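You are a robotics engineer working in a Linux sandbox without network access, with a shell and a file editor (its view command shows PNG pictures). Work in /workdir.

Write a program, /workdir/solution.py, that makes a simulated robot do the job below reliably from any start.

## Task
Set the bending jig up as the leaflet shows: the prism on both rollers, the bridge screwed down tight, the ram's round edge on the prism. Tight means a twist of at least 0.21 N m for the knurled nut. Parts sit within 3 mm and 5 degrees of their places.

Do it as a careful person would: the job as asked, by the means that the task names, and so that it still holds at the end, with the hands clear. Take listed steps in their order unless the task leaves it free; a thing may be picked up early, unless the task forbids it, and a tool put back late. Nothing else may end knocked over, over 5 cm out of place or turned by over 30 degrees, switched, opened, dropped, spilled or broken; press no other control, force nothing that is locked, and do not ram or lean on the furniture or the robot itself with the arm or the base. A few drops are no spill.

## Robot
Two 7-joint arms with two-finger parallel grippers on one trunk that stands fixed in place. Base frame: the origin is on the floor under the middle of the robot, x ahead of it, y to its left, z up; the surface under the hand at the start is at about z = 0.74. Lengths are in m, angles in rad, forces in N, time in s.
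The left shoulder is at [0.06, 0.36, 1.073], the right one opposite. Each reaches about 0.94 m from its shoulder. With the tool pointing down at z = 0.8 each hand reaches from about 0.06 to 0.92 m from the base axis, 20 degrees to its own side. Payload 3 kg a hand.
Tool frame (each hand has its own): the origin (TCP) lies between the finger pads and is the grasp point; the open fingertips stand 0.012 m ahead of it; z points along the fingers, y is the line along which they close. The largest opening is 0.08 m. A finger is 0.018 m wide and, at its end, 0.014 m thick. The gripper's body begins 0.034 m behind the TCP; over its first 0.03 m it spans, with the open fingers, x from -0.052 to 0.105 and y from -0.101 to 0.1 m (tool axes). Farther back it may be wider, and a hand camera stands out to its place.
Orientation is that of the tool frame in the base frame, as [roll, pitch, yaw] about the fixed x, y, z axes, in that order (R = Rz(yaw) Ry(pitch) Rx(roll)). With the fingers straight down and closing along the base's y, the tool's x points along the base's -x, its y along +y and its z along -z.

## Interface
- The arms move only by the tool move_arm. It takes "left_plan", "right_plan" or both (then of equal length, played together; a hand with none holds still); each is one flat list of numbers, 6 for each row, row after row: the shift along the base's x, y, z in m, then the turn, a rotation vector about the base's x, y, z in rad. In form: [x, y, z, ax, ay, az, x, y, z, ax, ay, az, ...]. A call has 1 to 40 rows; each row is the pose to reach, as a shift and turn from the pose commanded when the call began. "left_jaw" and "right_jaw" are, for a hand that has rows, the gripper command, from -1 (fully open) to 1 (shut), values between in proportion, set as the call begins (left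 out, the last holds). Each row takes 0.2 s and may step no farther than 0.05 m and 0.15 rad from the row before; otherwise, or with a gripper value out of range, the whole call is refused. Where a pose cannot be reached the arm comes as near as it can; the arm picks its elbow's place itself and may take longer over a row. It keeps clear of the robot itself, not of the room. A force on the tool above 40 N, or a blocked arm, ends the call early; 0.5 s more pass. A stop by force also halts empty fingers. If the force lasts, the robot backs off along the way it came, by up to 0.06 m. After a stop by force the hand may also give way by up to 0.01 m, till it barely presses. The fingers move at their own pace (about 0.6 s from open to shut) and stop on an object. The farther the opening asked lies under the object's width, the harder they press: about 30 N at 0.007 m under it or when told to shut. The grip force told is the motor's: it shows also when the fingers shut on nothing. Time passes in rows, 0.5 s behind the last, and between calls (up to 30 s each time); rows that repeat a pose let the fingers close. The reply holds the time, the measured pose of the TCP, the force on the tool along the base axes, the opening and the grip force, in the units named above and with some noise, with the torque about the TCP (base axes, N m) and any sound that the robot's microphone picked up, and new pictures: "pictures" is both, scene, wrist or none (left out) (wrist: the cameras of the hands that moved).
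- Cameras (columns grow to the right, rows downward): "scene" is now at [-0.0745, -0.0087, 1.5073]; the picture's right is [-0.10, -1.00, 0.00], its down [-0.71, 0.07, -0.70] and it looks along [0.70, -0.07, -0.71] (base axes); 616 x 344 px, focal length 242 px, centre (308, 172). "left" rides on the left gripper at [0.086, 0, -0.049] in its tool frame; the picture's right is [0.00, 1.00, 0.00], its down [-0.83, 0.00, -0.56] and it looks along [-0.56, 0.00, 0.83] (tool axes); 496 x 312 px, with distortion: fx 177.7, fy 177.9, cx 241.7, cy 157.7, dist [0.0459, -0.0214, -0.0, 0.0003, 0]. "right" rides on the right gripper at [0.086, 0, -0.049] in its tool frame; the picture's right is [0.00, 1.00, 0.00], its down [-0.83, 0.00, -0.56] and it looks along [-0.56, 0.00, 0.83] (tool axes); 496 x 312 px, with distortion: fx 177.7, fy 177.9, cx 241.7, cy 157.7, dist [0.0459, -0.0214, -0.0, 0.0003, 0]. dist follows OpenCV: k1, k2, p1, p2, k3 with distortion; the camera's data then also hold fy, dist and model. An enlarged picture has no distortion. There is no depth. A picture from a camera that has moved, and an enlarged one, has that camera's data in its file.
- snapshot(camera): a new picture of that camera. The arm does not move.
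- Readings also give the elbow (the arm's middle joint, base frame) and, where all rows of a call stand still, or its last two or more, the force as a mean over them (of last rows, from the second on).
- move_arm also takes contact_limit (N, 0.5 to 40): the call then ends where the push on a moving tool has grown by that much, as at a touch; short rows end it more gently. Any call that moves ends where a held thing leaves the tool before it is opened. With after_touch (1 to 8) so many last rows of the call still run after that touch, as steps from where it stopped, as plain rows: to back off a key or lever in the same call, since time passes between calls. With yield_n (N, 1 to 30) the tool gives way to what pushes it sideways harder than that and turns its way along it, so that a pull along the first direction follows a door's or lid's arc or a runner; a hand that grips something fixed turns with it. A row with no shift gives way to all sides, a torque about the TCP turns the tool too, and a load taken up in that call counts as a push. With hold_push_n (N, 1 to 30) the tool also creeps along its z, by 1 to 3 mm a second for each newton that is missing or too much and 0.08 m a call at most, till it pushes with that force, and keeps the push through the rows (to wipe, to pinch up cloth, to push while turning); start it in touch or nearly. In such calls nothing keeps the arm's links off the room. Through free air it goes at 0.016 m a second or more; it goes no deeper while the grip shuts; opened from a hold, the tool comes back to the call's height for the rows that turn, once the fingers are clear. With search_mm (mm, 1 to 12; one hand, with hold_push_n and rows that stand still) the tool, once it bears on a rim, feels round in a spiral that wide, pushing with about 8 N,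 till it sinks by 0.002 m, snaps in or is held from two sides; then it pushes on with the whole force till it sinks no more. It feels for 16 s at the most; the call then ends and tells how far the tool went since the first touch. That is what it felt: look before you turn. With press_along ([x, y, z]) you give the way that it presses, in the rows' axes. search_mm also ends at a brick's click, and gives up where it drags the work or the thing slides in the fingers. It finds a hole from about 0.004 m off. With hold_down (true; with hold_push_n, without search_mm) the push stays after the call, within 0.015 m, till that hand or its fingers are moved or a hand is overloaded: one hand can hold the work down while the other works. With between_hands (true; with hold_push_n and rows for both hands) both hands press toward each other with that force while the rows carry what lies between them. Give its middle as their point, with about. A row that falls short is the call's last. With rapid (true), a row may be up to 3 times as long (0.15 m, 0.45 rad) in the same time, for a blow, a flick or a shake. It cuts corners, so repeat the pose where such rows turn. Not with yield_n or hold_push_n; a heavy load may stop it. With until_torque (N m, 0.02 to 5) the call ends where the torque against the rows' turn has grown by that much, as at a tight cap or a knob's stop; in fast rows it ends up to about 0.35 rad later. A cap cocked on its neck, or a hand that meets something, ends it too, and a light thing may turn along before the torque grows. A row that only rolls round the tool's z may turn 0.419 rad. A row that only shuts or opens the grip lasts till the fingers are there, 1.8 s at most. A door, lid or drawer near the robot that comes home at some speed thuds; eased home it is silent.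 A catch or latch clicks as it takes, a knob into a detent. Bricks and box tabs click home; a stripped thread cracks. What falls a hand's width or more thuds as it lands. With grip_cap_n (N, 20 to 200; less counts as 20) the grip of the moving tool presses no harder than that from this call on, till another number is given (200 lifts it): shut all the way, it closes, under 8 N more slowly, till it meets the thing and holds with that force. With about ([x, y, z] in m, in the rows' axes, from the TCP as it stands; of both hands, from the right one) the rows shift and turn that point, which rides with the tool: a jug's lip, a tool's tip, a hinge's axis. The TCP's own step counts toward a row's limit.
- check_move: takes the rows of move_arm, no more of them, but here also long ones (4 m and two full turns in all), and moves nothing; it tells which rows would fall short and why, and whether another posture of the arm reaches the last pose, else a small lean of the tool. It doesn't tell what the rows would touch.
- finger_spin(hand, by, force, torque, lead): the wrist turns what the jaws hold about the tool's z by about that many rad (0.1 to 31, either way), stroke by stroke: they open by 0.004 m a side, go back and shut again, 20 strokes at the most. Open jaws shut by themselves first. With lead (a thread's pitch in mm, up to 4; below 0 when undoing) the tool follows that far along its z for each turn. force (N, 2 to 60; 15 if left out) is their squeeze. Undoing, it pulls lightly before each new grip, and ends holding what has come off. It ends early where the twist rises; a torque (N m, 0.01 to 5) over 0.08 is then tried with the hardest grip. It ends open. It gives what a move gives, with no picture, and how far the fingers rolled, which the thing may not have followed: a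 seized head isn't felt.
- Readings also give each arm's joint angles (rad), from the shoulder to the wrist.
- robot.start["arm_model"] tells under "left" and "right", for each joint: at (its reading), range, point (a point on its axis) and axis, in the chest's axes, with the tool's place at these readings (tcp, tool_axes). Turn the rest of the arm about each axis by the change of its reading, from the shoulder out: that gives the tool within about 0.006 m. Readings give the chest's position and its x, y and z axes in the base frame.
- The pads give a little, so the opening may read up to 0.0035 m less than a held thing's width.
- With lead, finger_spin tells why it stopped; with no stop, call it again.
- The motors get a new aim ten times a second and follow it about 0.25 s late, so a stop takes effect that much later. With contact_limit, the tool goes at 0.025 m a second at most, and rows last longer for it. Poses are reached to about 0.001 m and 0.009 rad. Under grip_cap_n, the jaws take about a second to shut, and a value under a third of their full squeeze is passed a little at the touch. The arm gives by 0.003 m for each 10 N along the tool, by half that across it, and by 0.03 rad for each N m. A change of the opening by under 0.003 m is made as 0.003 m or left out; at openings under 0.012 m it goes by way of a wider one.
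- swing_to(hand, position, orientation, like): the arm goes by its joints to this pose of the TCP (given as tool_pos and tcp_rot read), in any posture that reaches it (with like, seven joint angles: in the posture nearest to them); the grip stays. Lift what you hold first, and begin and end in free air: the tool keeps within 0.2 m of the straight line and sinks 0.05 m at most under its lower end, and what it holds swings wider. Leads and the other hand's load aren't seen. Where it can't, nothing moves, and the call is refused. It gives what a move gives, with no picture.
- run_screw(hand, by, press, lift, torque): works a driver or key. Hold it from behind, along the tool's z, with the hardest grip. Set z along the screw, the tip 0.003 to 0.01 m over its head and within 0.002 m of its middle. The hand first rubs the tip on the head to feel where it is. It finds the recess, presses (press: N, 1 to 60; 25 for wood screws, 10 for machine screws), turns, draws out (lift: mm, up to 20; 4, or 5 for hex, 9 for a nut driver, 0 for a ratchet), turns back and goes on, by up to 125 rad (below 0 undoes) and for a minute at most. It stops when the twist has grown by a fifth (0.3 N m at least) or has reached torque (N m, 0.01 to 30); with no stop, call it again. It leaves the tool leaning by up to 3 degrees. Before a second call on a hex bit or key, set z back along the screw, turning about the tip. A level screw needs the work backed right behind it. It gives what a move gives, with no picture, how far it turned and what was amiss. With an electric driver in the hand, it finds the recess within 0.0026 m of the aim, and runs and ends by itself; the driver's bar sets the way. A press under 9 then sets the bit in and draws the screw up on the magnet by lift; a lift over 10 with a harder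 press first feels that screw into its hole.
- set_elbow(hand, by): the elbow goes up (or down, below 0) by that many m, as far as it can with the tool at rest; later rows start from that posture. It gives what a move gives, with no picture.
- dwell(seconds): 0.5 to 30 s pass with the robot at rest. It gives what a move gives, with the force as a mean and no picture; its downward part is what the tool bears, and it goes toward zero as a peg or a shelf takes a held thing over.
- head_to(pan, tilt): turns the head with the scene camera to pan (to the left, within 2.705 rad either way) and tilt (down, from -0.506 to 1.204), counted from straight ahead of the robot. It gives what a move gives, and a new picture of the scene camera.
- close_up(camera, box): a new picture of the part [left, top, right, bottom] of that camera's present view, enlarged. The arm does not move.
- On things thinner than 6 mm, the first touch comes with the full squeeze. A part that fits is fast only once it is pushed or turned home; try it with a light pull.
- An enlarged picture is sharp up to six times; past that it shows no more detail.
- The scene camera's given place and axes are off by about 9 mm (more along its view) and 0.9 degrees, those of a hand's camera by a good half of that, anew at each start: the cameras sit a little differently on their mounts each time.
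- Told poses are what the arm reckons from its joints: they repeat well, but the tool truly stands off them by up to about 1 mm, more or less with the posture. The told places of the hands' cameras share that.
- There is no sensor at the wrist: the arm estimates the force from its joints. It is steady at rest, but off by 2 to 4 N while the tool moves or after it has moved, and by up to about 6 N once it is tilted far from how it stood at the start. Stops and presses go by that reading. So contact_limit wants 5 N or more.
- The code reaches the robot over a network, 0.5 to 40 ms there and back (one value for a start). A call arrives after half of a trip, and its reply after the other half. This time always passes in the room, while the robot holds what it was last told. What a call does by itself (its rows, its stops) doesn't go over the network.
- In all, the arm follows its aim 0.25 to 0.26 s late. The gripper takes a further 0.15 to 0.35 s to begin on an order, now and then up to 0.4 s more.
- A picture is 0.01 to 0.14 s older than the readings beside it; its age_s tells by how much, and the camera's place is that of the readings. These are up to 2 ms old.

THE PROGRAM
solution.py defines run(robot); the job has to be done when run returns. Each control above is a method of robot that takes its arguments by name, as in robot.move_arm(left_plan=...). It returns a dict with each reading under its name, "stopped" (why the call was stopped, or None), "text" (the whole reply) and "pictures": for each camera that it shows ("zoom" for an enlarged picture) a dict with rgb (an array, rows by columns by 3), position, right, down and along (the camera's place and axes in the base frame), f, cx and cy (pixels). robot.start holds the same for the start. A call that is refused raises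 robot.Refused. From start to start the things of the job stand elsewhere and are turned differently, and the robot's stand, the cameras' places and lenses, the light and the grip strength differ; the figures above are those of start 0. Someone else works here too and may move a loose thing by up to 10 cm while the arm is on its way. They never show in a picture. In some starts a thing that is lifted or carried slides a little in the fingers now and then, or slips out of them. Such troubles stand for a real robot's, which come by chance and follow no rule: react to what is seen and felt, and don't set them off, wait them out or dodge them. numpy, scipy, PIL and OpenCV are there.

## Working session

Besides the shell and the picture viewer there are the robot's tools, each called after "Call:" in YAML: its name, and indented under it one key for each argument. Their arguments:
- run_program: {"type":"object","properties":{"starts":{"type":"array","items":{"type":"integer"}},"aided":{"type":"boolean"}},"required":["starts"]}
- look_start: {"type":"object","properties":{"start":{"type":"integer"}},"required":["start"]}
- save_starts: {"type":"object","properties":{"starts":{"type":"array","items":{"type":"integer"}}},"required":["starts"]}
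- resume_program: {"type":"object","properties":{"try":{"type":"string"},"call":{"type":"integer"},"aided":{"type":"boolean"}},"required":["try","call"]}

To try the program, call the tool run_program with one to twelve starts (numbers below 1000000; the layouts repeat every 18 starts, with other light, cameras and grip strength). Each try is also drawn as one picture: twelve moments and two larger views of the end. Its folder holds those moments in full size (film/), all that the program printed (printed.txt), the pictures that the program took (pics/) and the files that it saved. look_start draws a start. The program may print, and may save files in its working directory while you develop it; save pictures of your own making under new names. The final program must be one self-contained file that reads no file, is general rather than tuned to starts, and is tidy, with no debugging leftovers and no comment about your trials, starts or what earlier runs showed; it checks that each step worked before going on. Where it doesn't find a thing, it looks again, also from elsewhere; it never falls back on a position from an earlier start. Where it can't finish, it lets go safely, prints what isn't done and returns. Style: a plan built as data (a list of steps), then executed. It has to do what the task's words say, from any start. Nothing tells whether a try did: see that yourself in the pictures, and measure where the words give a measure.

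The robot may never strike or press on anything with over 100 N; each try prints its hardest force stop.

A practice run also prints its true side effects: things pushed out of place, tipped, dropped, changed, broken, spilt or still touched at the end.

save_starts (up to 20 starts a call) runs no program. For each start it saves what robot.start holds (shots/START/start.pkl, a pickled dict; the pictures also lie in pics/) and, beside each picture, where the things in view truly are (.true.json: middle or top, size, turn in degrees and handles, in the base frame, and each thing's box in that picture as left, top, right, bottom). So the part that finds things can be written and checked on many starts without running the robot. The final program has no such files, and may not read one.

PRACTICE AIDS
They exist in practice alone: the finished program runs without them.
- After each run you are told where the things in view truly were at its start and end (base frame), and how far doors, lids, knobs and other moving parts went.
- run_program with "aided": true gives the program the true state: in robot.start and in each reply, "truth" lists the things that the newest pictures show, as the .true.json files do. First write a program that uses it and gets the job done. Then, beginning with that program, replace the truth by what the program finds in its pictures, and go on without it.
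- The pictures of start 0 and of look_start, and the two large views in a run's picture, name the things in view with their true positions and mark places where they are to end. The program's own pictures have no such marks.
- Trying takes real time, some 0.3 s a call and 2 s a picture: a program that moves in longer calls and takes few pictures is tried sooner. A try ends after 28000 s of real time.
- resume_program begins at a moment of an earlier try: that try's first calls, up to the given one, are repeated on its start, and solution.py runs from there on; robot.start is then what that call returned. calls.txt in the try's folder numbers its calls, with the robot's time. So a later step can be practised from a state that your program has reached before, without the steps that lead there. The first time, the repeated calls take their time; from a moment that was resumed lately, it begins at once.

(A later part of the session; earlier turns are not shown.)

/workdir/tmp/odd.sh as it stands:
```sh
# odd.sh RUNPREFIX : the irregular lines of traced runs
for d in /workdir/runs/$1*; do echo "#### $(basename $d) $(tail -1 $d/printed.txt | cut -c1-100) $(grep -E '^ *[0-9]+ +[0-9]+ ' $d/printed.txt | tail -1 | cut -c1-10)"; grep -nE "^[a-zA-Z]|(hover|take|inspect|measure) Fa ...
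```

Call:
run_program:
  starts: [4,5,12,15,6,13,11,14]
  aided: true

```text
start 4: the program ran to its end; ended at 628 s after 338 calls; force stops 0; side effects: none; picture: runs/019_start4/film.png
truly, at the start (base frame, m): support roller middle [0.532, 0.209, 0.761], turned -113.0 degrees; support roller middle [0.508, 0.152, 0.761], turned -113.0 degrees; concrete prism middle [0.475, -0.028, 0.76], turned -47.0 degrees; blue bridge middle [0.595, -0.322, 0.749], turned -158.0 degrees; loading ram middle [0.793, -0.027, 0.75], turned 101.0 degrees; knurled nut middle [0.712, 0.206, 0.747], turned -151.0 degrees; knurled nut middle [0.772, 0.101, 0.747], turned -149.0 degrees; parts board middle [0.552, 0.167, 0.75], turned -113.0 degrees; bending jig base middle [0.658, -0.06, 0.81], turned -90.0 degrees; wooden holder middle [0.693, -0.35, 0.754], turned -90.0 degrees
truly, at the end (base frame, m): support roller middle [0.658, -0.11, 0.78], turned -90.0 degrees; support roller middle [0.658, -0.01, 0.78], turned -90.0 degrees; concrete prism middle [0.658, -0.06, 0.805], turned -90.0 degrees; blue bridge middle [0.658, -0.06, 0.854], turned -90.0 degrees; loading ram middle [0.658, -0.06, 0.863], turned 90.0 degrees; knurled nut middle [0.706, -0.06, 0.87], turned 168.0 degrees; knurled nut middle [0.61, -0.06, 0.87], turned 150.0 degrees; wooden holder middle [0.693, -0.35, 0.754], turned -90.0 degrees
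48  1.61 -0.41  0.91 -1.49] 
   [301 t=554] STOP stopped in row 2 (left hand): the torque grew by the amount asked; the commanded pose is now the measured one
 301  554 move False {'until_torque': 0.25} rows 37 at [609.9, -58.6, 878.9] yaw 62 lean 0 short 0.8 mm 1.31 F [ 1.4 -0.5 -0.3] T [-0.22  0.07 -0.07] q [ 0.76  0.66 -0.13  1.61  0.1   0.88  1.67] 
   [307 t=562] STOP stopped in row 2 (left hand): the torque grew by the amount asked; the commanded pose is now the measured one
 307  562 move False {'until_torque': 0.25} rows 37 at [609.4, -59.5, 878.7] yaw 61 lean 0 short 0.4 mm 1.32 F [ 0.3 -1.  -1.2] T [-0.33 -0.22 -0.04] q [ 0.76  0.66 -0.13  1.62  0.1   0.87  1.66] 
 313  569  measure_jig [0.79, 0.94, 0.95, 0.84, 0.75, 0.0, 0.96, 0.88] d [-0.5, -0.2, 0.3, -0.1, 0.0, 0.0] err [-1.0, 1.3, 0.3] tilt 0 tool [609.3, -59.5, 919.5] yaw -14 lean 0 
 313  569  misfit 0.2 mm 0.8 deg [ 0.  -0.1  0. ] sup [0.88, 0.99] 
 313  569 inspect True 
 313  569 ===== stand the ram on the prism
 313  569 choose_grip right [399.4, -284.9, 755.3] yaw 14 lean 1 > [657.1, -62.2, 889.4] yaw -90 lean 85 op 64 {} 
 317  582  measure True [0.84] ram [419.9, -278.5, 749.6] yaw -165 tilt 84 err [-1.1, -0.5, -0.4] tilt 84 
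 317  582 hover True 
 320  588  measure True [0.77, 0.91] ram [420.1, -278.7, 749.7] yaw -166 tilt 84 err [-0.9, -0.7, -0.3] tilt 84 
 324  593  measure_load [0.89] [-61.0, -0.4, 8.1, -132.7, -0.5, -121.3] err [-0.4, -0.5, -0.0] tilt 85 
 324  593 take True gap 43.9 
 327  600   measure_load [0.86] [-60.5, -0.5, 8.0, -132.8, -0.6, -121.1] err [-0.1, -2.0, -0.2] tilt 1 
 327  600   measure_jig [0.5, 0.79, 0.92, 0.97, 1.0, 0.5, 0.56, 1.0] d [0.2, 1.0, 0.4, -0.0, 0.0, 0.1] err [0.2, -1.1, 0.4] tilt 0 tool [656.1, -63.2, 941.2] yaw -90 lean 84 
 329  605   measure_load [0.9] [-60.5, -0.5, 8.0, -132.8, -0.6, -121.2] err [0.5, -2.2, -1.0] tilt 0 
 329  605   measure_jig [0.0, 0.97, 0.96, 0.92, 0.25, 0.56, 0.6, 1.0] d [0.2, 0.7, 0.3, -0.0, 0.0, 0.1] err [-0.1, -1.1, 0.3] tilt 0 tool [658.6, -63.5, 929.4] yaw -90 lean 85 
 330  608  aim [658.0, -63.5, 889.3] yaw -89 lean 85 
 332  614 insert [657.8, -63.2, 889.6] yaw -89 lean 85 F [ 3.1 -0.4 -1.4] 
 337  618  measure_jig [0.83, 0.71, 0.71, 1.0, 0.98, 1.0, 0.98, 0.99] d [0.5, 0.7, 0.8, -0.1, 0.0, -0.2] err [-0.0, -1.4, 0.8] tilt 0 tool [657.6, -62.7, 938.3] yaw -89 lean 84 
 337  618  misfit 1.5 mm 1.5 deg [-0.1 -0.2 -1.5] sup [0.86, 0.95] 
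 337  618 inspect True 
 337  618 ===== take the hands clear
The jig is set up.

start 5: the program ran to its end; ended at 438 s after 198 calls; force stops 0; side effects: none; picture: runs/019_start5/film.png
truly, at the start (base frame, m): support roller middle [0.774, 0.224, 0.761], turned -94.0 degrees; support roller middle [0.769, 0.163, 0.761], turned -94.0 degrees; concrete prism middle [0.623, -0.276, 0.76], turned -85.0 degrees; blue bridge middle [0.878, -0.119, 0.749], turned 8.0 degrees; loading ram middle [0.59, -0.121, 0.75], turned -36.0 degrees; knurled nut middle [0.654, 0.012, 0.747], turned 81.0 degrees; knurled nut middle [0.606, 0.184, 0.747], turned 161.0 degrees; bending jig base middle [0.758, -0.01, 0.81], turned -90.0 degrees; wooden holder middle [0.793, -0.3, 0.754], turned -90.0 degrees
truly, at the end (base frame, m): support roller middle [0.517, 0.298, 0.745], turned -91.0 degrees; support roller middle [0.758, -0.06, 0.78], turned -90.0 degrees; concrete prism middle [0.623, -0.276, 0.76], turned -85.0 degrees; blue bridge middle [0.478, -0.34, 0.749], turned -90.0 degrees; loading ram middle [0.59, -0.121, 0.75], turned -36.0 degrees; knurled nut middle [0.654, 0.012, 0.747], turned 81.0 degrees; knurled nut middle [0.523, 0.145, 0.747], turned 132.0 degrees; parts board middle [0.63, 0.131, 0.75], turned -63.0 degrees; bending jig base middle [0.758, -0.01, 0.81], turned -90.0 degrees
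n row 14 (left hand): the force on the tool changed by as much as was asked; the commanded pose now lies on the row's line, as far along as t
 158  359  move False {'contact_limit': 8.0} rows 14 at [517.4, 300.0, 752.7] yaw 0 lean 16 short 2.5 mm 0.01 F [-0.5  1.8  1.4] T [ 0.06 -0.19 -0.16] q [ 0.77  0.62 -0.58  2.26  0.59  0.74 -0.29] 
 161  364 set_down done 
 161  364 choose_grip left [516.0, 300.0, 753.5] yaw -0 lean 0 > [759.3, 39.3, 788.3] yaw 1 lean 0 op 30 {} 
 164  366  measure True [0.7] roller [515.0, 299.4, 743.5] yaw 91 tilt 1 err [-2.0, 1.4, -1.5] tilt 90 
 164  366 hover False 
 164  366 choose_grip NONE 
 164  366 choose_grip NONE 
 164  366 choose_slide NONE 
lay the left roller in its saddle: the roller can't be taken where it lies
 164  366 recover > 
 168  376  survey 
      board [642.8, 135.4, 750.0] yaw -65 tilt 0 
      holder [794.0, -302.8, 754.0] yaw 89 tilt 0 
      prism [623.3, -275.7, 760.0] yaw 93 tilt 0 err [0.3, 0.3, 0.0] tilt 0
      bridge [475.0, -336.3, 749.0] yaw -91 tilt 0 err [-3.0, 3.7, 0.0] tilt 0
      ram [595.3, -120.2, 749.7] yaw -37 tilt 84 err [5.3, 0.8, -0.3] tilt 84
      nut [535.9, 151.4, 747.5] yaw 0 tilt 0 err [12.9, 6.4, 0.5] tilt 0
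      nut [664.9, 14.0, 747.5] yaw 0 tilt 0 err [10.9, 2.0, 0.5] tilt 0
      roller [844.5, 31.8, 745.0] yaw -0 tilt 0 err [86.5, 91.8, -35.0] tilt 90 
 168  376 recover done 
 168  376 ===== lay the left roller in its saddle
 168  376 choose_grip NONE 
 168  376 study > 
 171  386  measure True [0.75] roller [949.3, 70.0, 745.0] yaw 7 tilt 0 err [191.3, 130.0, -35.0] tilt 90 
lay the left roller in its saddle: the roller isn't where it was
 173  390 recover > 
 198  438  survey 
      board [643.1, 135.1, 750.0] yaw -65 tilt 0 err [13.1, 4.1, 0.0] tilt 0
      holder [794.1, -302.9, 754.0] yaw 89 tilt 0 
      prism [623.4, -275.8, 760.0] yaw 93 tilt 0 err [0.4, 0.2, 0.0] tilt 0
      bridge [475.0, -336.4, 749.0] yaw -91 tilt 0 err [-3.0, 3.6, 0.0] tilt 0
      ram [595.8, -120.6, 749.7] yaw -37 tilt 84 err [5.8, 0.4, -0.3] tilt 84
      nut [535.9, 151.4, 747.5] yaw 0 tilt 0 err [12.9, 6.4, 0.5] tilt 0
      nut [664.9, 13.9, 747.5] yaw 0 tilt 0 err [10.9, 1.9, 0.5] tilt 0 (cpu 15)
 198  438 recover done (cpu 15)
Not done: lay the left roller in its saddle; lay the prism on the rollers; set the bridge on the posts; set a nut on the far post; screw the far nut tight; set a nut on the near post; screw the near nut tight; stand the ram on the prism; take the hands clear

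start 12: the program ran to its end; ended at 573 s after 311 calls; force stops 0; side effects: none; picture: runs/019_start12/film.png
truly, at the start (base frame, m): support roller middle [0.581, 0.282, 0.761], turned -100.0 degrees; support roller middle [0.57, 0.221, 0.761], turned -100.0 degrees; concrete prism middle [0.532, -0.251, 0.76], turned 116.0 degrees; blue bridge middle [0.694, -0.14, 0.749], turned -122.0 degrees; loading ram middle [0.93, -0.233, 0.75], turned 86.0 degrees; knurled nut middle [0.671, 0.407, 0.747], turned 116.0 degrees; knurled nut middle [0.666, 0.316, 0.749], turned 47.0 degrees; parts board middle [0.61, 0.246, 0.75], turned -100.0 degrees; wooden holder middle [0.743, -0.25, 0.754], turned -90.0 degrees; bending jig base middle [0.708, 0.04, 0.81], turned -90.0 degrees
truly, at the end (base frame, m): concrete prism middle [0.708, 0.04, 0.805], turned -90.0 degrees; blue bridge middle [0.708, 0.04, 0.854], turned -90.0 degrees; loading ram middle [0.82, -0.347, 0.75], turned 86.0 degrees; knurled nut middle [0.66, 0.04, 0.871], turned -161.0 degrees; knurled nut middle [0.756, 0.04, 0.87], turned 43.0 degrees; parts board middle [0.609, 0.245, 0.75], turned -100.0 degrees
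e [0.86] nut [661.3, 348.9, 743.5] yaw 7 tilt 1 err [-1.7, 0.9, -3.5] tilt 180 
 273  500 hover False 
 273  500 choose_grip left [661.3, 349.1, 755.0] yaw 22 lean 1 > [659.6, 40.8, 889.5] yaw -30 lean 0 op 48 {} 
 276  506  measure True [0.84, 0.87] nut [661.6, 349.2, 743.0] yaw 2 tilt 1 err [-1.4, 1.2, -4.0] tilt 180 
 276  506 hover True 
 279  514  measure True [0.87, 0.87, 0.83] nut [661.9, 349.2, 742.4] yaw 7 tilt 1 err [-1.1, 1.2, -4.6] tilt 180 
 283  520  measure_load [0.76] [-0.6, -0.1, 19.6, 23.5, -178.2, 0.1] err [-0.7, 1.2, -5.5] tilt 180 
 283  520 take True gap 26.5 
 286  523   measure_load [0.78] [-0.7, -0.1, 19.6, 23.5, -178.2, 0.2] err [-0.6, 1.3, -5.3] tilt 179 
 286  523   measure_jig [0.83, 0.67] d [0.2, -0.2, 0.3, -0.0, -0.1, -0.0] err [-0.5, 1.0, 0.3] tilt 0 tool [658.8, 40.8, 916.9] yaw -29 lean 0 
 288  525   measure_load [0.76] [-0.6, -0.0, 19.6, 23.5, -178.2, 0.3] err [-0.1, 0.8, -5.1] tilt 179 
 288  525   measure_jig [0.94, 0.68] d [0.1, -0.2, 0.2, -0.0, -0.1, -0.0] err [-0.5, 1.0, 0.2] tilt 0 tool [659.5, 41.2, 904.0] yaw -30 lean 0 
 289  527  aim [658.9, 41.3, 890.3] yaw -30 lean 0 
 291  530 insert [659.4, 41.5, 887.2] yaw -30 lean 1 F [ 0.9 -0.1 -1.1] 
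 296  535  measure_jig [0.69, 0.0, 0.38, 0.9, 0.76, 0.0, 0.33, 0.87] d [0.5, 0.1, -0.3, 0.1, -0.3, 0.0] err [-0.4, 1.0, -0.3] tilt 0 tool [659.9, 40.7, 937.6] yaw -29 lean 0 
 296  535  misfit 11.3 mm 0.9 deg [ -0.2   0.1 -11.3] sup [0.86, 0.94] 
 296  535 inspect False 
set a nut on the near post: the nut doesn't sit right
 296  535 recover > 
 302  550  survey 
      board [608.4, 243.2, 750.0] yaw -99 tilt 0 err [-0.6, -1.8, -0.0] tilt 0
      holder [745.2, -249.9, 754.0] yaw 90 tilt 0 
      ram [821.6, -345.0, 749.7] yaw 88 tilt 84 err [1.6, 2.0, -0.3] tilt 84
      nut [903.6, -184.0, 750.2] yaw -0 tilt 25 err [147.6, -224.0, -119.8] tilt 0 
 302  550 recover done 
 302  550 ===== set a nut on the near post
 302  550 choose_grip NONE 
 302  550 study > 
set a nut on the near post: the nut isn't where it was
 305  559 recover > 
 311  573  survey 
      board [608.3, 243.2, 750.0] yaw -99 tilt 0 err [-0.7, -1.8, -0.0] tilt 0
      holder [743.8, -249.8, 754.0] yaw 90 tilt 0 
      ram [820.5, -345.5, 749.7] yaw 87 tilt 84 err [0.5, 1.5, -0.3] tilt 84
      nut [903.6, -184.0, 750.2] yaw -0 tilt 25 err [147.6, -224.0, -119.8] tilt 0 
 311  573 recover done 
Not done: set a nut on the near post; screw the near nut tight; stand the ram on the prism; take the hands clear

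start 15: the program ran to its end; ended at 428 s after 241 calls; force stops 0; side effects: none; picture: runs/019_start15/film.png
truly, at the start (base frame, m): support roller middle [0.717, 0.264, 0.761], turned -76.0 degrees; support roller middle [0.732, 0.205, 0.761], turned -76.0 degrees; concrete prism middle [0.543, -0.241, 0.76], turned -88.0 degrees; blue bridge middle [0.572, -0.057, 0.749], turned 17.0 degrees; loading ram middle [0.744, -0.391, 0.75], turned -13.0 degrees; knurled nut middle [0.811, -0.046, 0.747], turned 163.0 degrees; knurled nut middle [0.507, 0.163, 0.747], turned 148.0 degrees; wooden holder middle [0.743, -0.3, 0.754], turned -90.0 degrees; parts board middle [0.759, 0.243, 0.75], turned -76.0 degrees; bending jig base middle [0.708, -0.01, 0.81], turned -90.0 degrees
truly, at the end (base frame, m): support roller middle [0.708, -0.06, 0.78], turned -90.0 degrees; support roller middle [0.708, 0.039, 0.78], turned -90.0 degrees; concrete prism middle [0.708, -0.011, 0.805], turned -90.0 degrees; blue bridge middle [0.707, -0.01, 0.854], turned 90.0 degrees; loading ram middle [0.744, -0.391, 0.75], turned -13.0 degrees; knurled nut middle [0.86, -0.229, 0.747], turned 163.0 degrees; knurled nut middle [0.756, -0.01, 0.87], turned 127.0 degrees; bending jig base middle [0.708, -0.01, 0.81], turned -90.0 degrees; leaflet middle [0.983, 0.078, 0.873], turned -95.0 degrees; parts board middle [0.759, 0.243, 0.75], turned -76.0 degrees; wooden holder middle [0.743, -0.3, 0.754], turned -90.0 degrees
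l [755.5, -11.0, 918.8] yaw -14 lean 0 
 237  422  misfit 0.4 mm 0.6 deg [0.2 0.  0.4] sup [0.89, 0.91] 
 237  422 inspect True 
 237  422 ===== set a nut on the near post
 237  422 choose_grip right [859.2, -228.6, 756.1] yaw 0 lean 10 > [658.7, -12.2, 887.7] yaw 30 lean 10 op 48 {} 
 239  426  relax [ 0.471  0.976  0.038  0.845 -0.031  1.326  0.248] 
set a nut on the near post: the left arm has no clear way
 239  426 recover > 
 241  428   relax [ 0.471  0.976  0.038  0.845 -0.031  1.326  0.248] 
Traceback (most recent call last):
  File "solution.py", line 1749, in run
    step.action(job, *step.details)
    ~~~~~~~~~~~^^^^^^^^^^^^^^^^^^^^
  File "solution.py", line 1837, in f
    return s.action(job,*a)
           ~~~~~~~~^^^^^^^^
  File "solution.py", line 1499, in put
    arm = self.fetch(kind, seat)
  File "solution.py", line 1542, in fetch
    if grip and self.hover(grip) and self.take(grip):
                ~~~~~~~~~~^^^^^^
  File "solution.py", line 1806, in w
    try: r=f(*a,**k)
           ~^^^^^^^^
  File "solution.py", line 1550, in hover
    self.use(grip.arm)
    ~~~~~~~~^^^^^^^^^^
  File "solution.py", line 1297, in use
    other.park()
    ~~~~~~~~~~^^
  File "solution.py", line 1062, in park
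    self.travel(self.rest)
    ~~~~~~~~~~~^^^^^^^^^^^
  File "solution.py", line 1044, in travel
    raise Trouble(f"the {self.hand} arm has no clear way")
<run_path>.Trouble: the left arm has no clear way

During handling of the above exception, another exception occurred:

Traceback (most recent call last):
  File "solution.py", line 1843, in run
    try: _run(SPY[0])
         ~~~~^^^^^^^^
  File "solution.py", line 1753, in run
    job.recover()
    ~~~~~~~~~~~^^
  File "solution.py", line 1806, in w
    try: r=f(*a,**k)
           ~^^^^^^^^
  File "solution.py", line 1710, in recover
    self.survey(list(COUNTS)[2:])
    ~~~~~~~~~~~^^^^^^^^^^^^^^^^^^
  File "solution.py", line 1806, in w
    try: r=f(*a,**k)
           ~^^^^^^^^
  File "solution.py", line 1328, in survey
    first, room = self.overview(), self.room
                  ~~~~~~~~~~~~~^^
  File "solution.py", line 1313, in overview
    self.use(None)
    ~~~~~~~~^^^^^^
  File "solution.py", line 1297, in use
    other.park()
    ~~~~~~~~~~^^
  File "solution.py", line 1062, in park
    self.travel(self.rest)
    ~~~~~~~~~~~^^^^^^^^^^^
  File "solution.py", line 1044, in travel
    raise Trouble(f"the {self.hand} arm has no clear way")
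<run_path>.Trouble: the left arm has no clear way

start 6: the program ran to its end; ended at 628 s after 346 calls; force stops 0; side effects: none; picture: runs/019_start6/film.png
truly, at the start (base frame, m): support roller middle [0.725, 0.157, 0.761], turned -87.0 degrees; support roller middle [0.728, 0.095, 0.761], turned -87.0 degrees; concrete prism middle [0.623, -0.101, 0.76], turned -78.0 degrees; blue bridge middle [0.548, -0.275, 0.749], turned -138.0 degrees; loading ram middle [0.812, -0.295, 0.75], turned 126.0 degrees; knurled nut middle [0.845, 0.143, 0.75], turned -76.0 degrees; knurled nut middle [0.632, 0.077, 0.747], turned 93.0 degrees; bending jig base middle [0.758, -0.11, 0.81], turned -90.0 degrees; wooden holder middle [0.793, -0.4, 0.754], turned -90.0 degrees; parts board middle [0.761, 0.128, 0.75], turned -87.0 degrees
truly, at the end (base frame, m): support roller middle [0.758, -0.061, 0.78], turned -90.0 degrees; support roller middle [0.759, -0.16, 0.78], turned -90.0 degrees; concrete prism middle [0.759, -0.11, 0.805], turned -90.0 degrees; blue bridge middle [0.758, -0.11, 0.854], turned -90.0 degrees; loading ram middle [0.758, -0.109, 0.863], turned 90.0 degrees; knurled nut middle [0.711, -0.11, 0.87], turned -110.0 degrees; knurled nut middle [0.807, -0.11, 0.87], turned 57.0 degrees
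0.9   0.85  1.55 -0.75  1.04 -3.26] 
   [311 t=551] STOP stopped in row 2 (right hand): the torque grew by the amount asked; the commanded pose is now the measured one
 311  551 move False {'until_torque': 0.25} rows 37 at [711.1, -109.3, 880.0] yaw -130 lean 0 short 0.5 mm 1.31 F [ 1.   1.5 -0.2] T [-0.17  0.17 -0.14] q [-0.29  0.9   0.85  1.55 -0.75  1.05 -3.24] 
 317  558  measure_jig [0.83, 0.38, 0.95, 0.95, 0.57, 0.0, 0.99, 0.99] d [0.2, 1.1, 1.0, 0.3, -0.0, -0.2] err [0.2, 0.8, 1.0] tilt 0 tool [711.5, -109.7, 920.1] yaw 154 lean 0 
 317  558  misfit 0.3 mm 0.3 deg [-0.2  0.1 -0.3] sup [0.95, 1.0] 
 317  558 inspect True 
 317  558 ===== stand the ram on the prism
 317  558 choose_grip right [792.0, -275.4, 755.3] yaw -45 lean 1 > [758.8, -112.7, 890.1] yaw -90 lean 85 op 64 {} 
 320  570  measure True [0.87] ram [813.0, -294.7, 749.6] yaw 127 tilt 84 err [1.0, 0.3, -0.4] tilt 84 
 320  570 hover False 
 320  570 choose_grip right [798.4, -275.0, 758.9] yaw 126 lean 19 > [758.4, -115.9, 892.0] yaw 90 lean 65 op 64 {} 
 323  578  measure True [0.86, 0.9] ram [812.8, -294.8, 749.8] yaw 127 tilt 84 err [0.8, 0.2, -0.2] tilt 84 
 323  578 hover True 
 326  583  measure True [0.79, 0.91, 0.93] ram [812.8, -294.8, 750.2] yaw 127 tilt 84 err [0.8, 0.2, 0.2] tilt 84 
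 330  588  measure_load [0.97] [54.0, -0.2, 32.2, -0.0, -115.0, -0.0] err [1.1, 0.7, 1.1] tilt 84 
 330  588 take True gap 44.0 
 333  593   measure_load [0.96] [53.6, -0.2, 33.1, -0.0, -115.8, -0.0] err [1.4, -0.2, 0.9] tilt 0 
 333  593   measure_jig [1.0, 0.53, 0.95, 0.89, 0.9, 0.57, 0.95, 0.91] d [1.0, 1.3, 0.7, 0.1, -0.1, 0.1] err [0.6, 0.1, 0.7] tilt 0 tool [758.2, -115.9, 942.8] yaw 91 lean 65 
 335  599   measure_load [0.93] [53.8, -0.1, 32.9, 0.0, -115.7, 0.0] err [1.1, 0.1, 0.5] tilt 1 
 335  599   measure_jig [0.68, 0.6, 1.0, 0.62, 0.8, 0.6, 0.95, 0.9] d [1.4, 1.4, 0.9, 0.1, -0.1, -0.0] err [0.7, -0.3, 0.9] tilt 0 tool [759.1, -116.2, 931.6] yaw 90 lean 64 
 336  604  aim [759.4, -116.6, 891.7] yaw 90 lean 64 (cpu 10)
 338  610 insert [759.3, -116.3, 891.7] yaw 91 lean 64 F [ 0.6  0.5 -3.8] (cpu 10)
 343  614  measure_jig [0.83, 0.65, 0.91, 0.85, 0.97, 0.8, 1.0, 0.97] d [0.9, 1.4, 1.0, 0.2, -0.1, -0.0] err [0.6, 0.1, 1.0] tilt 0 tool [759.3, -116.3, 941.2] yaw 91 lean 64 
 343  614  misfit 0.5 mm 1.1 deg [ 0.3  0.2 -0.3] sup [0.89, 0.97] 
 343  614 inspect True 
 343  614 ===== take the hands clear
 345  624 relax [-0.202  0.777  0.447  1.497  0.986  1.045 -2.054] 
The jig is set up.

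start 13: the program ran to its end; ended at 644 s after 365 calls; force stops 0; side effects: none; picture: runs/019_start13/film.png
truly, at the start (base frame, m): support roller middle [0.639, 0.202, 0.761], turned -111.0 degrees; support roller middle [0.618, 0.144, 0.761], turned -111.0 degrees; concrete prism middle [0.418, -0.047, 0.76], turned 154.0 degrees; blue bridge middle [0.737, -0.137, 0.749], turned -160.0 degrees; loading ram middle [0.453, -0.319, 0.75], turned -176.0 degrees; knurled nut middle [0.521, 0.054, 0.747], turned 125.0 degrees; knurled nut middle [0.688, 0.019, 0.747], turned -96.0 degrees; parts board middle [0.661, 0.161, 0.75], turned -111.0 degrees; bending jig base middle [0.608, -0.11, 0.81], turned -90.0 degrees; wooden holder middle [0.643, -0.4, 0.754], turned -90.0 degrees; leaflet middle [0.899, -0.098, 0.873], turned -89.0 degrees
truly, at the end (base frame, m): support roller middle [0.607, -0.161, 0.78], turned -91.0 degrees; support roller middle [0.609, -0.061, 0.78], turned -91.0 degrees; concrete prism middle [0.609, -0.111, 0.805], turned -90.0 degrees; blue bridge middle [0.608, -0.111, 0.854], turned -91.0 degrees; loading ram middle [0.609, -0.111, 0.863], turned -91.0 degrees; knurled nut middle [0.561, -0.11, 0.87], turned 81.0 degrees; knurled nut middle [0.657, -0.112, 0.87], turned -107.0 degrees; wooden holder middle [0.643, -0.4, 0.754], turned -90.0 degrees
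.2 mm 1.30 F [ 1.2  2.2 -0.7] T [-0.04 -0.05  0.18] q [-0.57  0.64  1.06  2.13 -0.77  0.83 -3.31] 
   [332 t=576] STOP stopped in row 2 (right hand): the torque grew by the amount asked; the commanded pose is now the measured one
 332  576 move False {'until_torque': 0.25} rows 37 at [560.0, -108.3, 880.0] yaw -114 lean 0 short 0.8 mm 1.31 F [ 1.  -0.9  2.2] T [ 0.03 -0.05  0.31] q [-0.56  0.62  1.05  2.14 -0.76  0.82 -3.31] 
 338  583  measure_jig [0.69, 0.39, 0.95, 0.82, 0.35, 0.0, 1.0, 1.0] d [0.6, 0.3, 0.6, 0.1, -0.2, -0.2] err [-1.8, 1.3, 0.6] tilt 0 tool [559.9, -109.3, 920.2] yaw 169 lean 0 
 338  583  misfit 0.1 mm 0.4 deg [-0.  -0.1 -0. ] sup [0.95, 1.0] 
 338  583 inspect True 
 338  583 ===== stand the ram on the prism
 338  583 choose_grip right [480.0, -308.4, 755.3] yaw -173 lean 1 > [607.2, -105.9, 889.7] yaw 89 lean 85 op 64 {} 
 341  591  measure True [0.95] ram [452.1, -318.6, 749.2] yaw -177 tilt 84 err [-0.9, 0.4, -0.8] tilt 84 
 341  591 hover False 
 341  591 choose_grip right [430.1, -320.1, 754.9] yaw 4 lean 1 > [607.0, -105.9, 889.1] yaw 90 lean 85 op 64 {} 
 344  598  measure True [0.95, 0.81] ram [452.7, -318.8, 749.6] yaw -177 tilt 84 err [-0.3, 0.2, -0.4] tilt 84 
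 344  598 hover True 
 347  604  measure True [0.7, 0.55, 0.66] ram [452.9, -319.1, 749.8] yaw -176 tilt 84 err [-0.1, -0.1, -0.2] tilt 84 
 351  610  measure_load [0.8] [-60.5, -0.3, 7.8, -132.1, -0.3, -121.6] err [-0.7, 0.6, 1.3] tilt 84 
 351  610 take True gap 43.7 
 354  616   measure_load [0.93] [-60.7, -0.9, 8.0, -131.9, -0.6, -121.1] err [-1.0, 2.4, 0.4] tilt 1 
 354  616   measure_jig [0.5, 0.96, 0.75, 0.83, 1.0, 0.71, 0.62, 1.0] d [-0.3, 0.9, 0.8, -0.0, -0.0, -0.0] err [-1.1, 1.9, 0.8] tilt 0 tool [606.9, -106.6, 940.9] yaw 90 lean 85 
 356  621   measure_load [0.93] [-60.7, -0.9, 8.1, -131.8, -0.7, -121.0] err [-0.8, 1.6, 0.1] tilt 0 
 356  621   measure_jig [0.0, 0.92, 0.92, 0.97, 0.22, 0.75, 0.62, 0.0] d [-0.0, 0.9, 0.9, -0.0, 0.0, -0.1] err [-1.1, 1.6, 0.9] tilt 0 tool [608.4, -106.4, 930.7] yaw 91 lean 85 
 357  624  aim [608.1, -106.6, 890.1] yaw 90 lean 85 
 359  630 insert [607.9, -106.6, 890.2] yaw 90 lean 85 F [-0.1  2.9 -4.6] 
 364  634  measure_jig [0.83, 0.82, 0.77, 0.92, 0.96, 0.8, 0.83, 1.0] d [-0.1, 1.5, 0.4, 0.1, -0.1, -0.3] err [-0.7, 1.8, 0.4] tilt 0 tool [608.2, -107.0, 939.7] yaw 90 lean 85 
 364  634  misfit 0.8 mm 0.5 deg [-0.1 -0.7 -0.5] sup [0.89, 0.91] 
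 364  634 inspect True 
 364  634 ===== take the hands clear
The jig is set up.

start 11: the program ran to its end; ended at 663 s after 374 calls; force stops 0; side effects: none; picture: runs/019_start11/film.png
truly, at the start (base frame, m): support roller middle [0.689, 0.335, 0.761], turned -104.0 degrees; support roller middle [0.674, 0.275, 0.761], turned -104.0 degrees; concrete prism middle [0.792, 0.023, 0.76], turned 111.0 degrees; blue bridge middle [0.716, -0.121, 0.749], turned -76.0 degrees; loading ram middle [0.597, -0.335, 0.75], turned -39.0 degrees; knurled nut middle [0.537, 0.05, 0.747], turned 152.0 degrees; knurled nut middle [0.544, 0.228, 0.747], turned 129.0 degrees; wooden holder middle [0.693, -0.25, 0.754], turned -90.0 degrees; bending jig base middle [0.658, 0.04, 0.81], turned -90.0 degrees; parts board middle [0.715, 0.296, 0.75], turned -104.0 degrees
truly, at the end (base frame, m): support roller middle [0.657, -0.01, 0.78], turned -90.0 degrees; support roller middle [0.657, 0.089, 0.78], turned -90.0 degrees; concrete prism middle [0.658, 0.039, 0.805], turned -90.0 degrees; blue bridge middle [0.658, 0.04, 0.854], turned -90.0 degrees; loading ram middle [0.658, 0.04, 0.863], turned 90.0 degrees; knurled nut middle [0.61, 0.04, 0.87], turned 123.0 degrees; knurled nut middle [0.706, 0.04, 0.87], turned 80.0 degrees
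5] STOP stopped in row 8 (right hand): the held thing left the tool; the commanded pose is now the measured one
 345  595  move False {} rows 8 at [613.7, -347.1, 817.9] yaw 141 lean 0 short 5.9 mm 0.01 F [ 0.8 -0.6 -0.3] T [-0.02  0.09  0.  ] q [-0.07  0.44  0.09  2.2  -0.06  0.49 -2.4 ] 
stand the ram on the prism: the ram didn't come up (stopped in row 8 (right hand): the held thing left the tool; the commanded pose is now the measured one)
 345  595 recover > 
 348  606  survey 
      board [713.5, 295.6, 750.0] yaw -103 tilt 0 
      holder [695.0, -250.3, 754.0] yaw 90 tilt 0 
      ram [601.7, -346.5, 749.7] yaw -83 tilt 84 err [2.7, -0.5, -0.3] tilt 84 
 348  606 recover done 
 348  606 ===== stand the ram on the prism
 348  606 choose_grip right [604.5, -368.3, 755.3] yaw 97 lean 1 > [658.5, 37.0, 889.1] yaw -90 lean 85 op 64 {} 
 351  614  measure True [0.9] ram [600.0, -344.6, 749.6] yaw -85 tilt 84 err [1.0, 1.4, -0.4] tilt 84 
 351  614 hover True 
 354  618  measure True [0.78, 0.85] ram [599.8, -344.8, 750.0] yaw -84 tilt 84 err [0.8, 1.2, -0.0] tilt 84 
 358  624  measure_load [0.87] [-61.3, 0.2, 8.5, 132.5, -0.1, 121.8] err [0.5, 1.0, -0.3] tilt 84 
 358  624 take True gap 43.7 
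 361  632   measure_load [0.89] [-61.0, 0.2, 8.4, 132.5, 0.1, 121.6] err [0.6, -0.3, 0.3] tilt 1 
 361  632   measure_jig [0.67, 0.81, 0.71, 0.89, 1.0, 0.56, 0.7, 1.0] d [0.6, -1.1, 0.8, 0.0, 0.0, 0.1] err [-0.6, -0.1, 0.8] tilt 0 tool [658.5, 36.5, 941.1] yaw -90 lean 85 
 363  636   measure_load [0.87] [-61.0, 0.2, 8.4, 132.5, 0.3, 121.6] err [0.4, 0.6, 0.8] tilt 0 
 363  636   measure_jig [0.0, 0.9, 0.65, 1.0, 1.0, 0.38, 0.5, 1.0] d [-0.4, -0.6, 0.2, 0.0, 0.0, 0.1] err [-0.1, 0.9, 0.2] tilt 0 tool [657.3, 37.5, 931.7] yaw -90 lean 85 
 365  640   measure_load [0.89] [-61.0, 0.1, 8.4, 132.5, 0.4, 121.6] err [-0.3, -0.3, 0.7] tilt 1 
 365  640   measure_jig [0.0, 0.9, 0.75, 0.92, 0.25, 0.5, 0.44, 1.0] d [-0.1, -0.7, 0.1, 0.0, 0.0, 0.0] err [-0.2, 0.7, 0.1] tilt 0 tool [657.4, 37.5, 929.5] yaw -89 lean 85 
 366  643  aim [657.7, 37.5, 889.6] yaw -90 lean 85 (cpu 9)
 368  648 insert [658.1, 37.4, 889.8] yaw -90 lean 85 F [ 1.6 -4.4 -0.6] (cpu 9)
 373  653  measure_jig [0.73, 0.69, 0.67, 1.0, 0.99, 0.88, 0.79, 0.96] d [0.6, -2.0, 1.2, -0.4, -0.1, 0.5] err [-0.9, 0.1, 1.2] tilt 0 tool [657.7, 37.6, 939.7] yaw -90 lean 85 
 373  653  misfit 0.9 mm 1.0 deg [ 0.1 -0.2 -0.8] sup [0.82, 0.89] 
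 373  653 inspect True 
 373  653 ===== take the hands clear
The jig is set up.

start 14: the program ran to its end; ended at 594 s after 334 calls; force stops 0; side effects: none; picture: runs/019_start14/film.png
truly, at the start (base frame, m): support roller middle [0.731, 0.316, 0.761], turned -98.0 degrees; support roller middle [0.722, 0.255, 0.761], turned -98.0 degrees; concrete prism middle [0.506, -0.096, 0.76], turned 123.0 degrees; blue bridge middle [0.864, -0.193, 0.749], turned -3.0 degrees; loading ram middle [0.639, -0.319, 0.75], turned -131.0 degrees; knurled nut middle [0.831, 0.114, 0.747], turned 177.0 degrees; knurled nut middle [0.604, 0.397, 0.747], turned -58.0 degrees; wooden holder middle [0.743, -0.25, 0.754], turned -90.0 degrees; parts board middle [0.761, 0.281, 0.75], turned -98.0 degrees; bending jig base middle [0.708, 0.04, 0.81], turned -90.0 degrees
truly, at the end (base frame, m): support roller middle [0.707, -0.01, 0.78], turned -90.0 degrees; support roller middle [0.708, 0.09, 0.78], turned -90.0 degrees; concrete prism middle [0.708, 0.04, 0.805], turned 90.0 degrees; blue bridge middle [0.708, 0.04, 0.854], turned -90.0 degrees; loading ram middle [0.708, 0.04, 0.863], turned 89.0 degrees; knurled nut middle [0.66, 0.04, 0.87], turned 129.0 degrees; knurled nut middle [0.756, 0.04, 0.87], turned -119.0 degrees
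 [ 0.12  0.68  0.44  1.67 -0.36  0.88 -1.46] 
   [297 t=522] STOP stopped in row 2 (left hand): the torque grew by the amount asked; the commanded pose is now the measured one
 297  522 move False {'until_torque': 0.25} rows 37 at [658.9, 38.9, 878.4] yaw 77 lean 0 short 0.9 mm 1.31 F [ 0.7 -1.6 -1.5] T [0.29 0.36 0.09] q [ 0.66  0.64 -0.19  1.68  0.14  0.84  1.75] 
   [303 t=530] STOP stopped in row 2 (left hand): the torque grew by the amount asked; the commanded pose is now the measured one
 303  530 move False {'until_torque': 0.25} rows 37 at [659.0, 39.0, 878.5] yaw 78 lean 0 short 0.7 mm 1.29 F [-2.1  1.2 -1.1] T [0.21 0.28 0.04] q [ 0.65  0.63 -0.19  1.68  0.15  0.84  1.77] 
 309  537  measure_jig [0.76, 0.84, 0.97, 0.94, 0.57, 0.0, 0.98, 0.98] d [0.1, -0.1, -0.2, -0.0, 0.1, -0.1] err [-0.7, -0.2, -0.2] tilt 0 tool [658.8, 39.4, 918.7] yaw 1 lean 0 
 309  537  misfit 0.3 mm 0.4 deg [-0.1 -0.3  0. ] sup [0.92, 0.97] 
 309  537 inspect True 
 309  537 ===== stand the ram on the prism
 309  537 choose_grip right [626.6, -333.3, 755.3] yaw 45 lean 1 > [707.4, 36.2, 888.9] yaw -90 lean 85 op 64 {} 
 313  549  measure True [0.85] ram [638.8, -319.2, 749.6] yaw -132 tilt 84 err [-0.2, -0.2, -0.4] tilt 84 
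 313  549 hover True 
 316  554  measure True [0.74, 0.85] ram [639.1, -319.5, 749.5] yaw -118 tilt 84 err [0.1, -0.5, -0.5] tilt 84 
 320  560  measure_load [0.83] [-60.1, 0.1, 8.4, -132.5, 0.0, -121.8] err [-0.1, -0.2, -0.2] tilt 84 
 320  560 take True gap 44.0 
 323  566   measure_load [0.86] [-60.1, -0.1, 8.4, -132.4, -0.2, -121.8] err [0.4, -1.0, 0.1] tilt 0 
 323  566   measure_jig [0.5, 0.59, 0.75, 1.0, 1.0, 0.64, 0.69, 0.83] d [0.5, -0.4, 0.2, 0.0, 0.0, 0.1] err [0.2, -0.6, 0.2] tilt 0 tool [708.4, 35.6, 941.0] yaw -91 lean 85 
 325  570   measure_load [0.88] [-60.1, -0.0, 8.3, -132.4, -0.3, -121.9] err [0.9, -1.2, -0.0] tilt 0 
 325  570   measure_jig [0.0, 0.67, 0.88, 1.0, 1.0, 0.71, 0.69, 1.0] d [0.4, -0.1, 0.1, 0.0, 0.0, 0.1] err [0.5, -0.5, 0.1] tilt 0 tool [707.8, 36.5, 928.9] yaw -90 lean 85 
 326  574  aim [708.3, 36.2, 888.7] yaw -90 lean 85 
 328  579 insert [709.0, 36.0, 888.8] yaw -90 lean 85 F [ 2.1 -1.  -0.2] 
 333  584  measure_jig [0.85, 0.75, 0.88, 0.89, 0.98, 0.93, 0.98, 0.95] d [0.9, -0.6, 0.9, -0.2, -0.1, 0.1] err [0.2, -1.0, 0.9] tilt 0 tool [708.7, 35.5, 938.7] yaw -90 lean 85 
 333  584  misfit 1.4 mm 0.9 deg [ 0.2  0.5 -1.3] sup [0.87, 0.91] 
 333  584 inspect True 
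 333  584 ===== take the hands clear
The jig is set up.
```

```bash
cd /workdir && sh tmp/odd.sh 019_start5 190; sh tmp/odd.sh 019_start12 190
```

```text
#### 019_start5 Not done: lay the left roller in its saddle; lay the prism on the rollers; set the bridge on the pos  198  438 
21:  19   53 choose_grip NONE 
24:bring the parts within reach: the roller isn't where it was
43:  27   81 choose_grip NONE 
48:  33   96 choose_grip NONE 
49:  33   96 choose_grip NONE 
57:  40  113  move False {} rows 7 at [861.2, -249.0, 832.7] yaw 15 lean 20 short 9.6 mm 0.00 F [ 1.   0.3 -1.2] T [0.04 0.2  0.19] q [-0.03  1.    0.22  1.28 -0.22  0.54 -0.03] 
60:  42  113 choose_grip NONE 
61:  42  113 choose_grip right [851.4, -216.3, 759.6] yaw 98 lean 8 > [476.0, -338.5, 759.9] yaw -0 lean 8 op 52 {'rough': True} 
80:  61  151 hover False 
83:  64  153 hover False 
84:  64  153 choose_grip NONE 
85:  64  153 choose_grip NONE 
86:  64  153 choose_slide NONE 
87:  64  153 choose_grip NONE 
88:  64  153 choose_slide NONE 
89:lay the right roller in its saddle: the roller can't be taken where it lies
105:  71  180 hover False 
106:  71  180 choose_grip NONE 
107:  71  180 choose_grip NONE 
108:  71  180 choose_slide NONE 
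115:  80  192 hover False 
116:  80  192 choose_grip NONE 
117:  80  192 choose_grip NONE 
118:  80  192 choose_slide NONE 
119:  80  192 choose_grip NONE 
120:  80  192 choose_slide NONE 
121:lay the right roller in its saddle: the roller can't be taken where it lies
137:  87  220 hover False 
138:  87  220 choose_grip NONE 
139:  87  220 choose_grip NONE 
140:  87  220 choose_slide NONE 
145:  93  228 choose_grip NONE 
146:  93  228 choose_grip NONE 
147:  93  228 choose_slide NONE 
148:  93  228 choose_grip NONE 
158: 102  252 choose_grip NONE 
159: 102  252 choose_grip NONE 
160: 102  252 choose_slide NONE 
161: 102  252 choose_grip left [613.4, 86.0, 755.8] yaw 28 lean 12 > [514.3, 80.6, 755.3] yaw -32 lean 10 op 30 {'rough': True} 
163: 105  258 hover False 
182: 129  295 choose_grip NONE 
183: 129  295 choose_grip NONE 
184: 129  295 choose_slide NONE 
185:lay the left roller in its saddle: the roller can't be taken where it lies
198: 134  309 choose_grip NONE 
201:lay the left roller in its saddle: the roller isn't where it was
216: 146  339 hover False 
217: 146  339 choose_grip NONE 
218: 146  339 choose_grip left [586.7, 144.4, 769.1] yaw 29 lean 18 > [518.7, 300.0, 755.1] yaw -0 lean 15 op 30 {'rough': True} 
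230: 164  366 hover False 
231: 164  366 choose_grip NONE 
232: 164  366 choose_grip NONE 
233: 164  366 choose_slide NONE 
234:lay the left roller in its saddle: the roller can't be taken where it lies
247: 168  376 choose_grip NONE 
250:lay the left roller in its saddle: the roller isn't where it was
259:      nut [664.9, 13.9, 747.5] yaw 0 tilt 0 err [10.9, 1.9, 0.5] tilt 0 (cpu 15)
260: 198  438 recover done (cpu 15)
261:Not done: lay the left roller in its saddle; lay the prism on the rollers; set the bridge on the posts; set a nut on the far post; screw the far nut tight; set a nut on the near post; sc
#### 019_start12 Not done: set a nut on the near post; screw the near nut tight; stand the ram on the prism; take the  311  573 
30:  19   51 choose_grip NONE 
35:  25   72 choose_grip NONE 
36:  25   72 choose_grip NONE 
44:  32   91  move False {} rows 8 at [807.8, -350.8, 833.4] yaw 30 lean 35 short 7.7 mm 0.01 F [0.7 0.  1.3] T [-0.1   0.19  0.02] q [-0.56  0.93  0.59  1.73 -0.29  0.14 -0.52] 
106: 115  206  measure False [0.07] bridge [694.3, -140.5, 749.0] yaw 58 tilt 0 err [85.3, 29.5, 0.0] tilt 0 
107: 116  208 take False gap 51.8 
110: 119  209 hover False 
134: 152  257  move False {} rows 8 at [669.1, 407.4, 822.9] yaw 0 lean 0 short 1.6 mm 0.01 F [ 0.7  0.1 -1.1] T [ 0.   -0.11 -0.11] q [ 0.18  0.57 -0.25  1.98  0.23  0.62 -0.22] 
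135:set a nut on the far post: the nut didn't come up (stopped in row 8 (left hand): the held thing left the tool; the commanded pose is now the measured one)
145: 156  266 choose_grip NONE 
184: 255  441 hover False 
187: 258  447 hover False 
188: 258  447 choose_grip NONE 
189: 258  447 choose_grip NONE 
190: 258  447 choose_slide NONE 
191:set a nut on the near post: the nut can't be taken where it lies
202: 264  470 hover False 
205: 267  476 hover False 
206: 267  476 choose_grip NONE 
207: 267  476 choose_grip NONE 
208: 267  476 choose_slide NONE 
209:set a nut on the near post: the nut can't be taken where it lies
220: 273  500 hover False 
235: 296  535 inspect False 
236:set a nut on the near post: the nut doesn't sit right
245: 302  550 choose_grip NONE 
247:set a nut on the near post: the nut isn't where it was
255:Not done: set a nut on the near post; screw the near nut tight; stand the ram on the prism; take the hands clear
```

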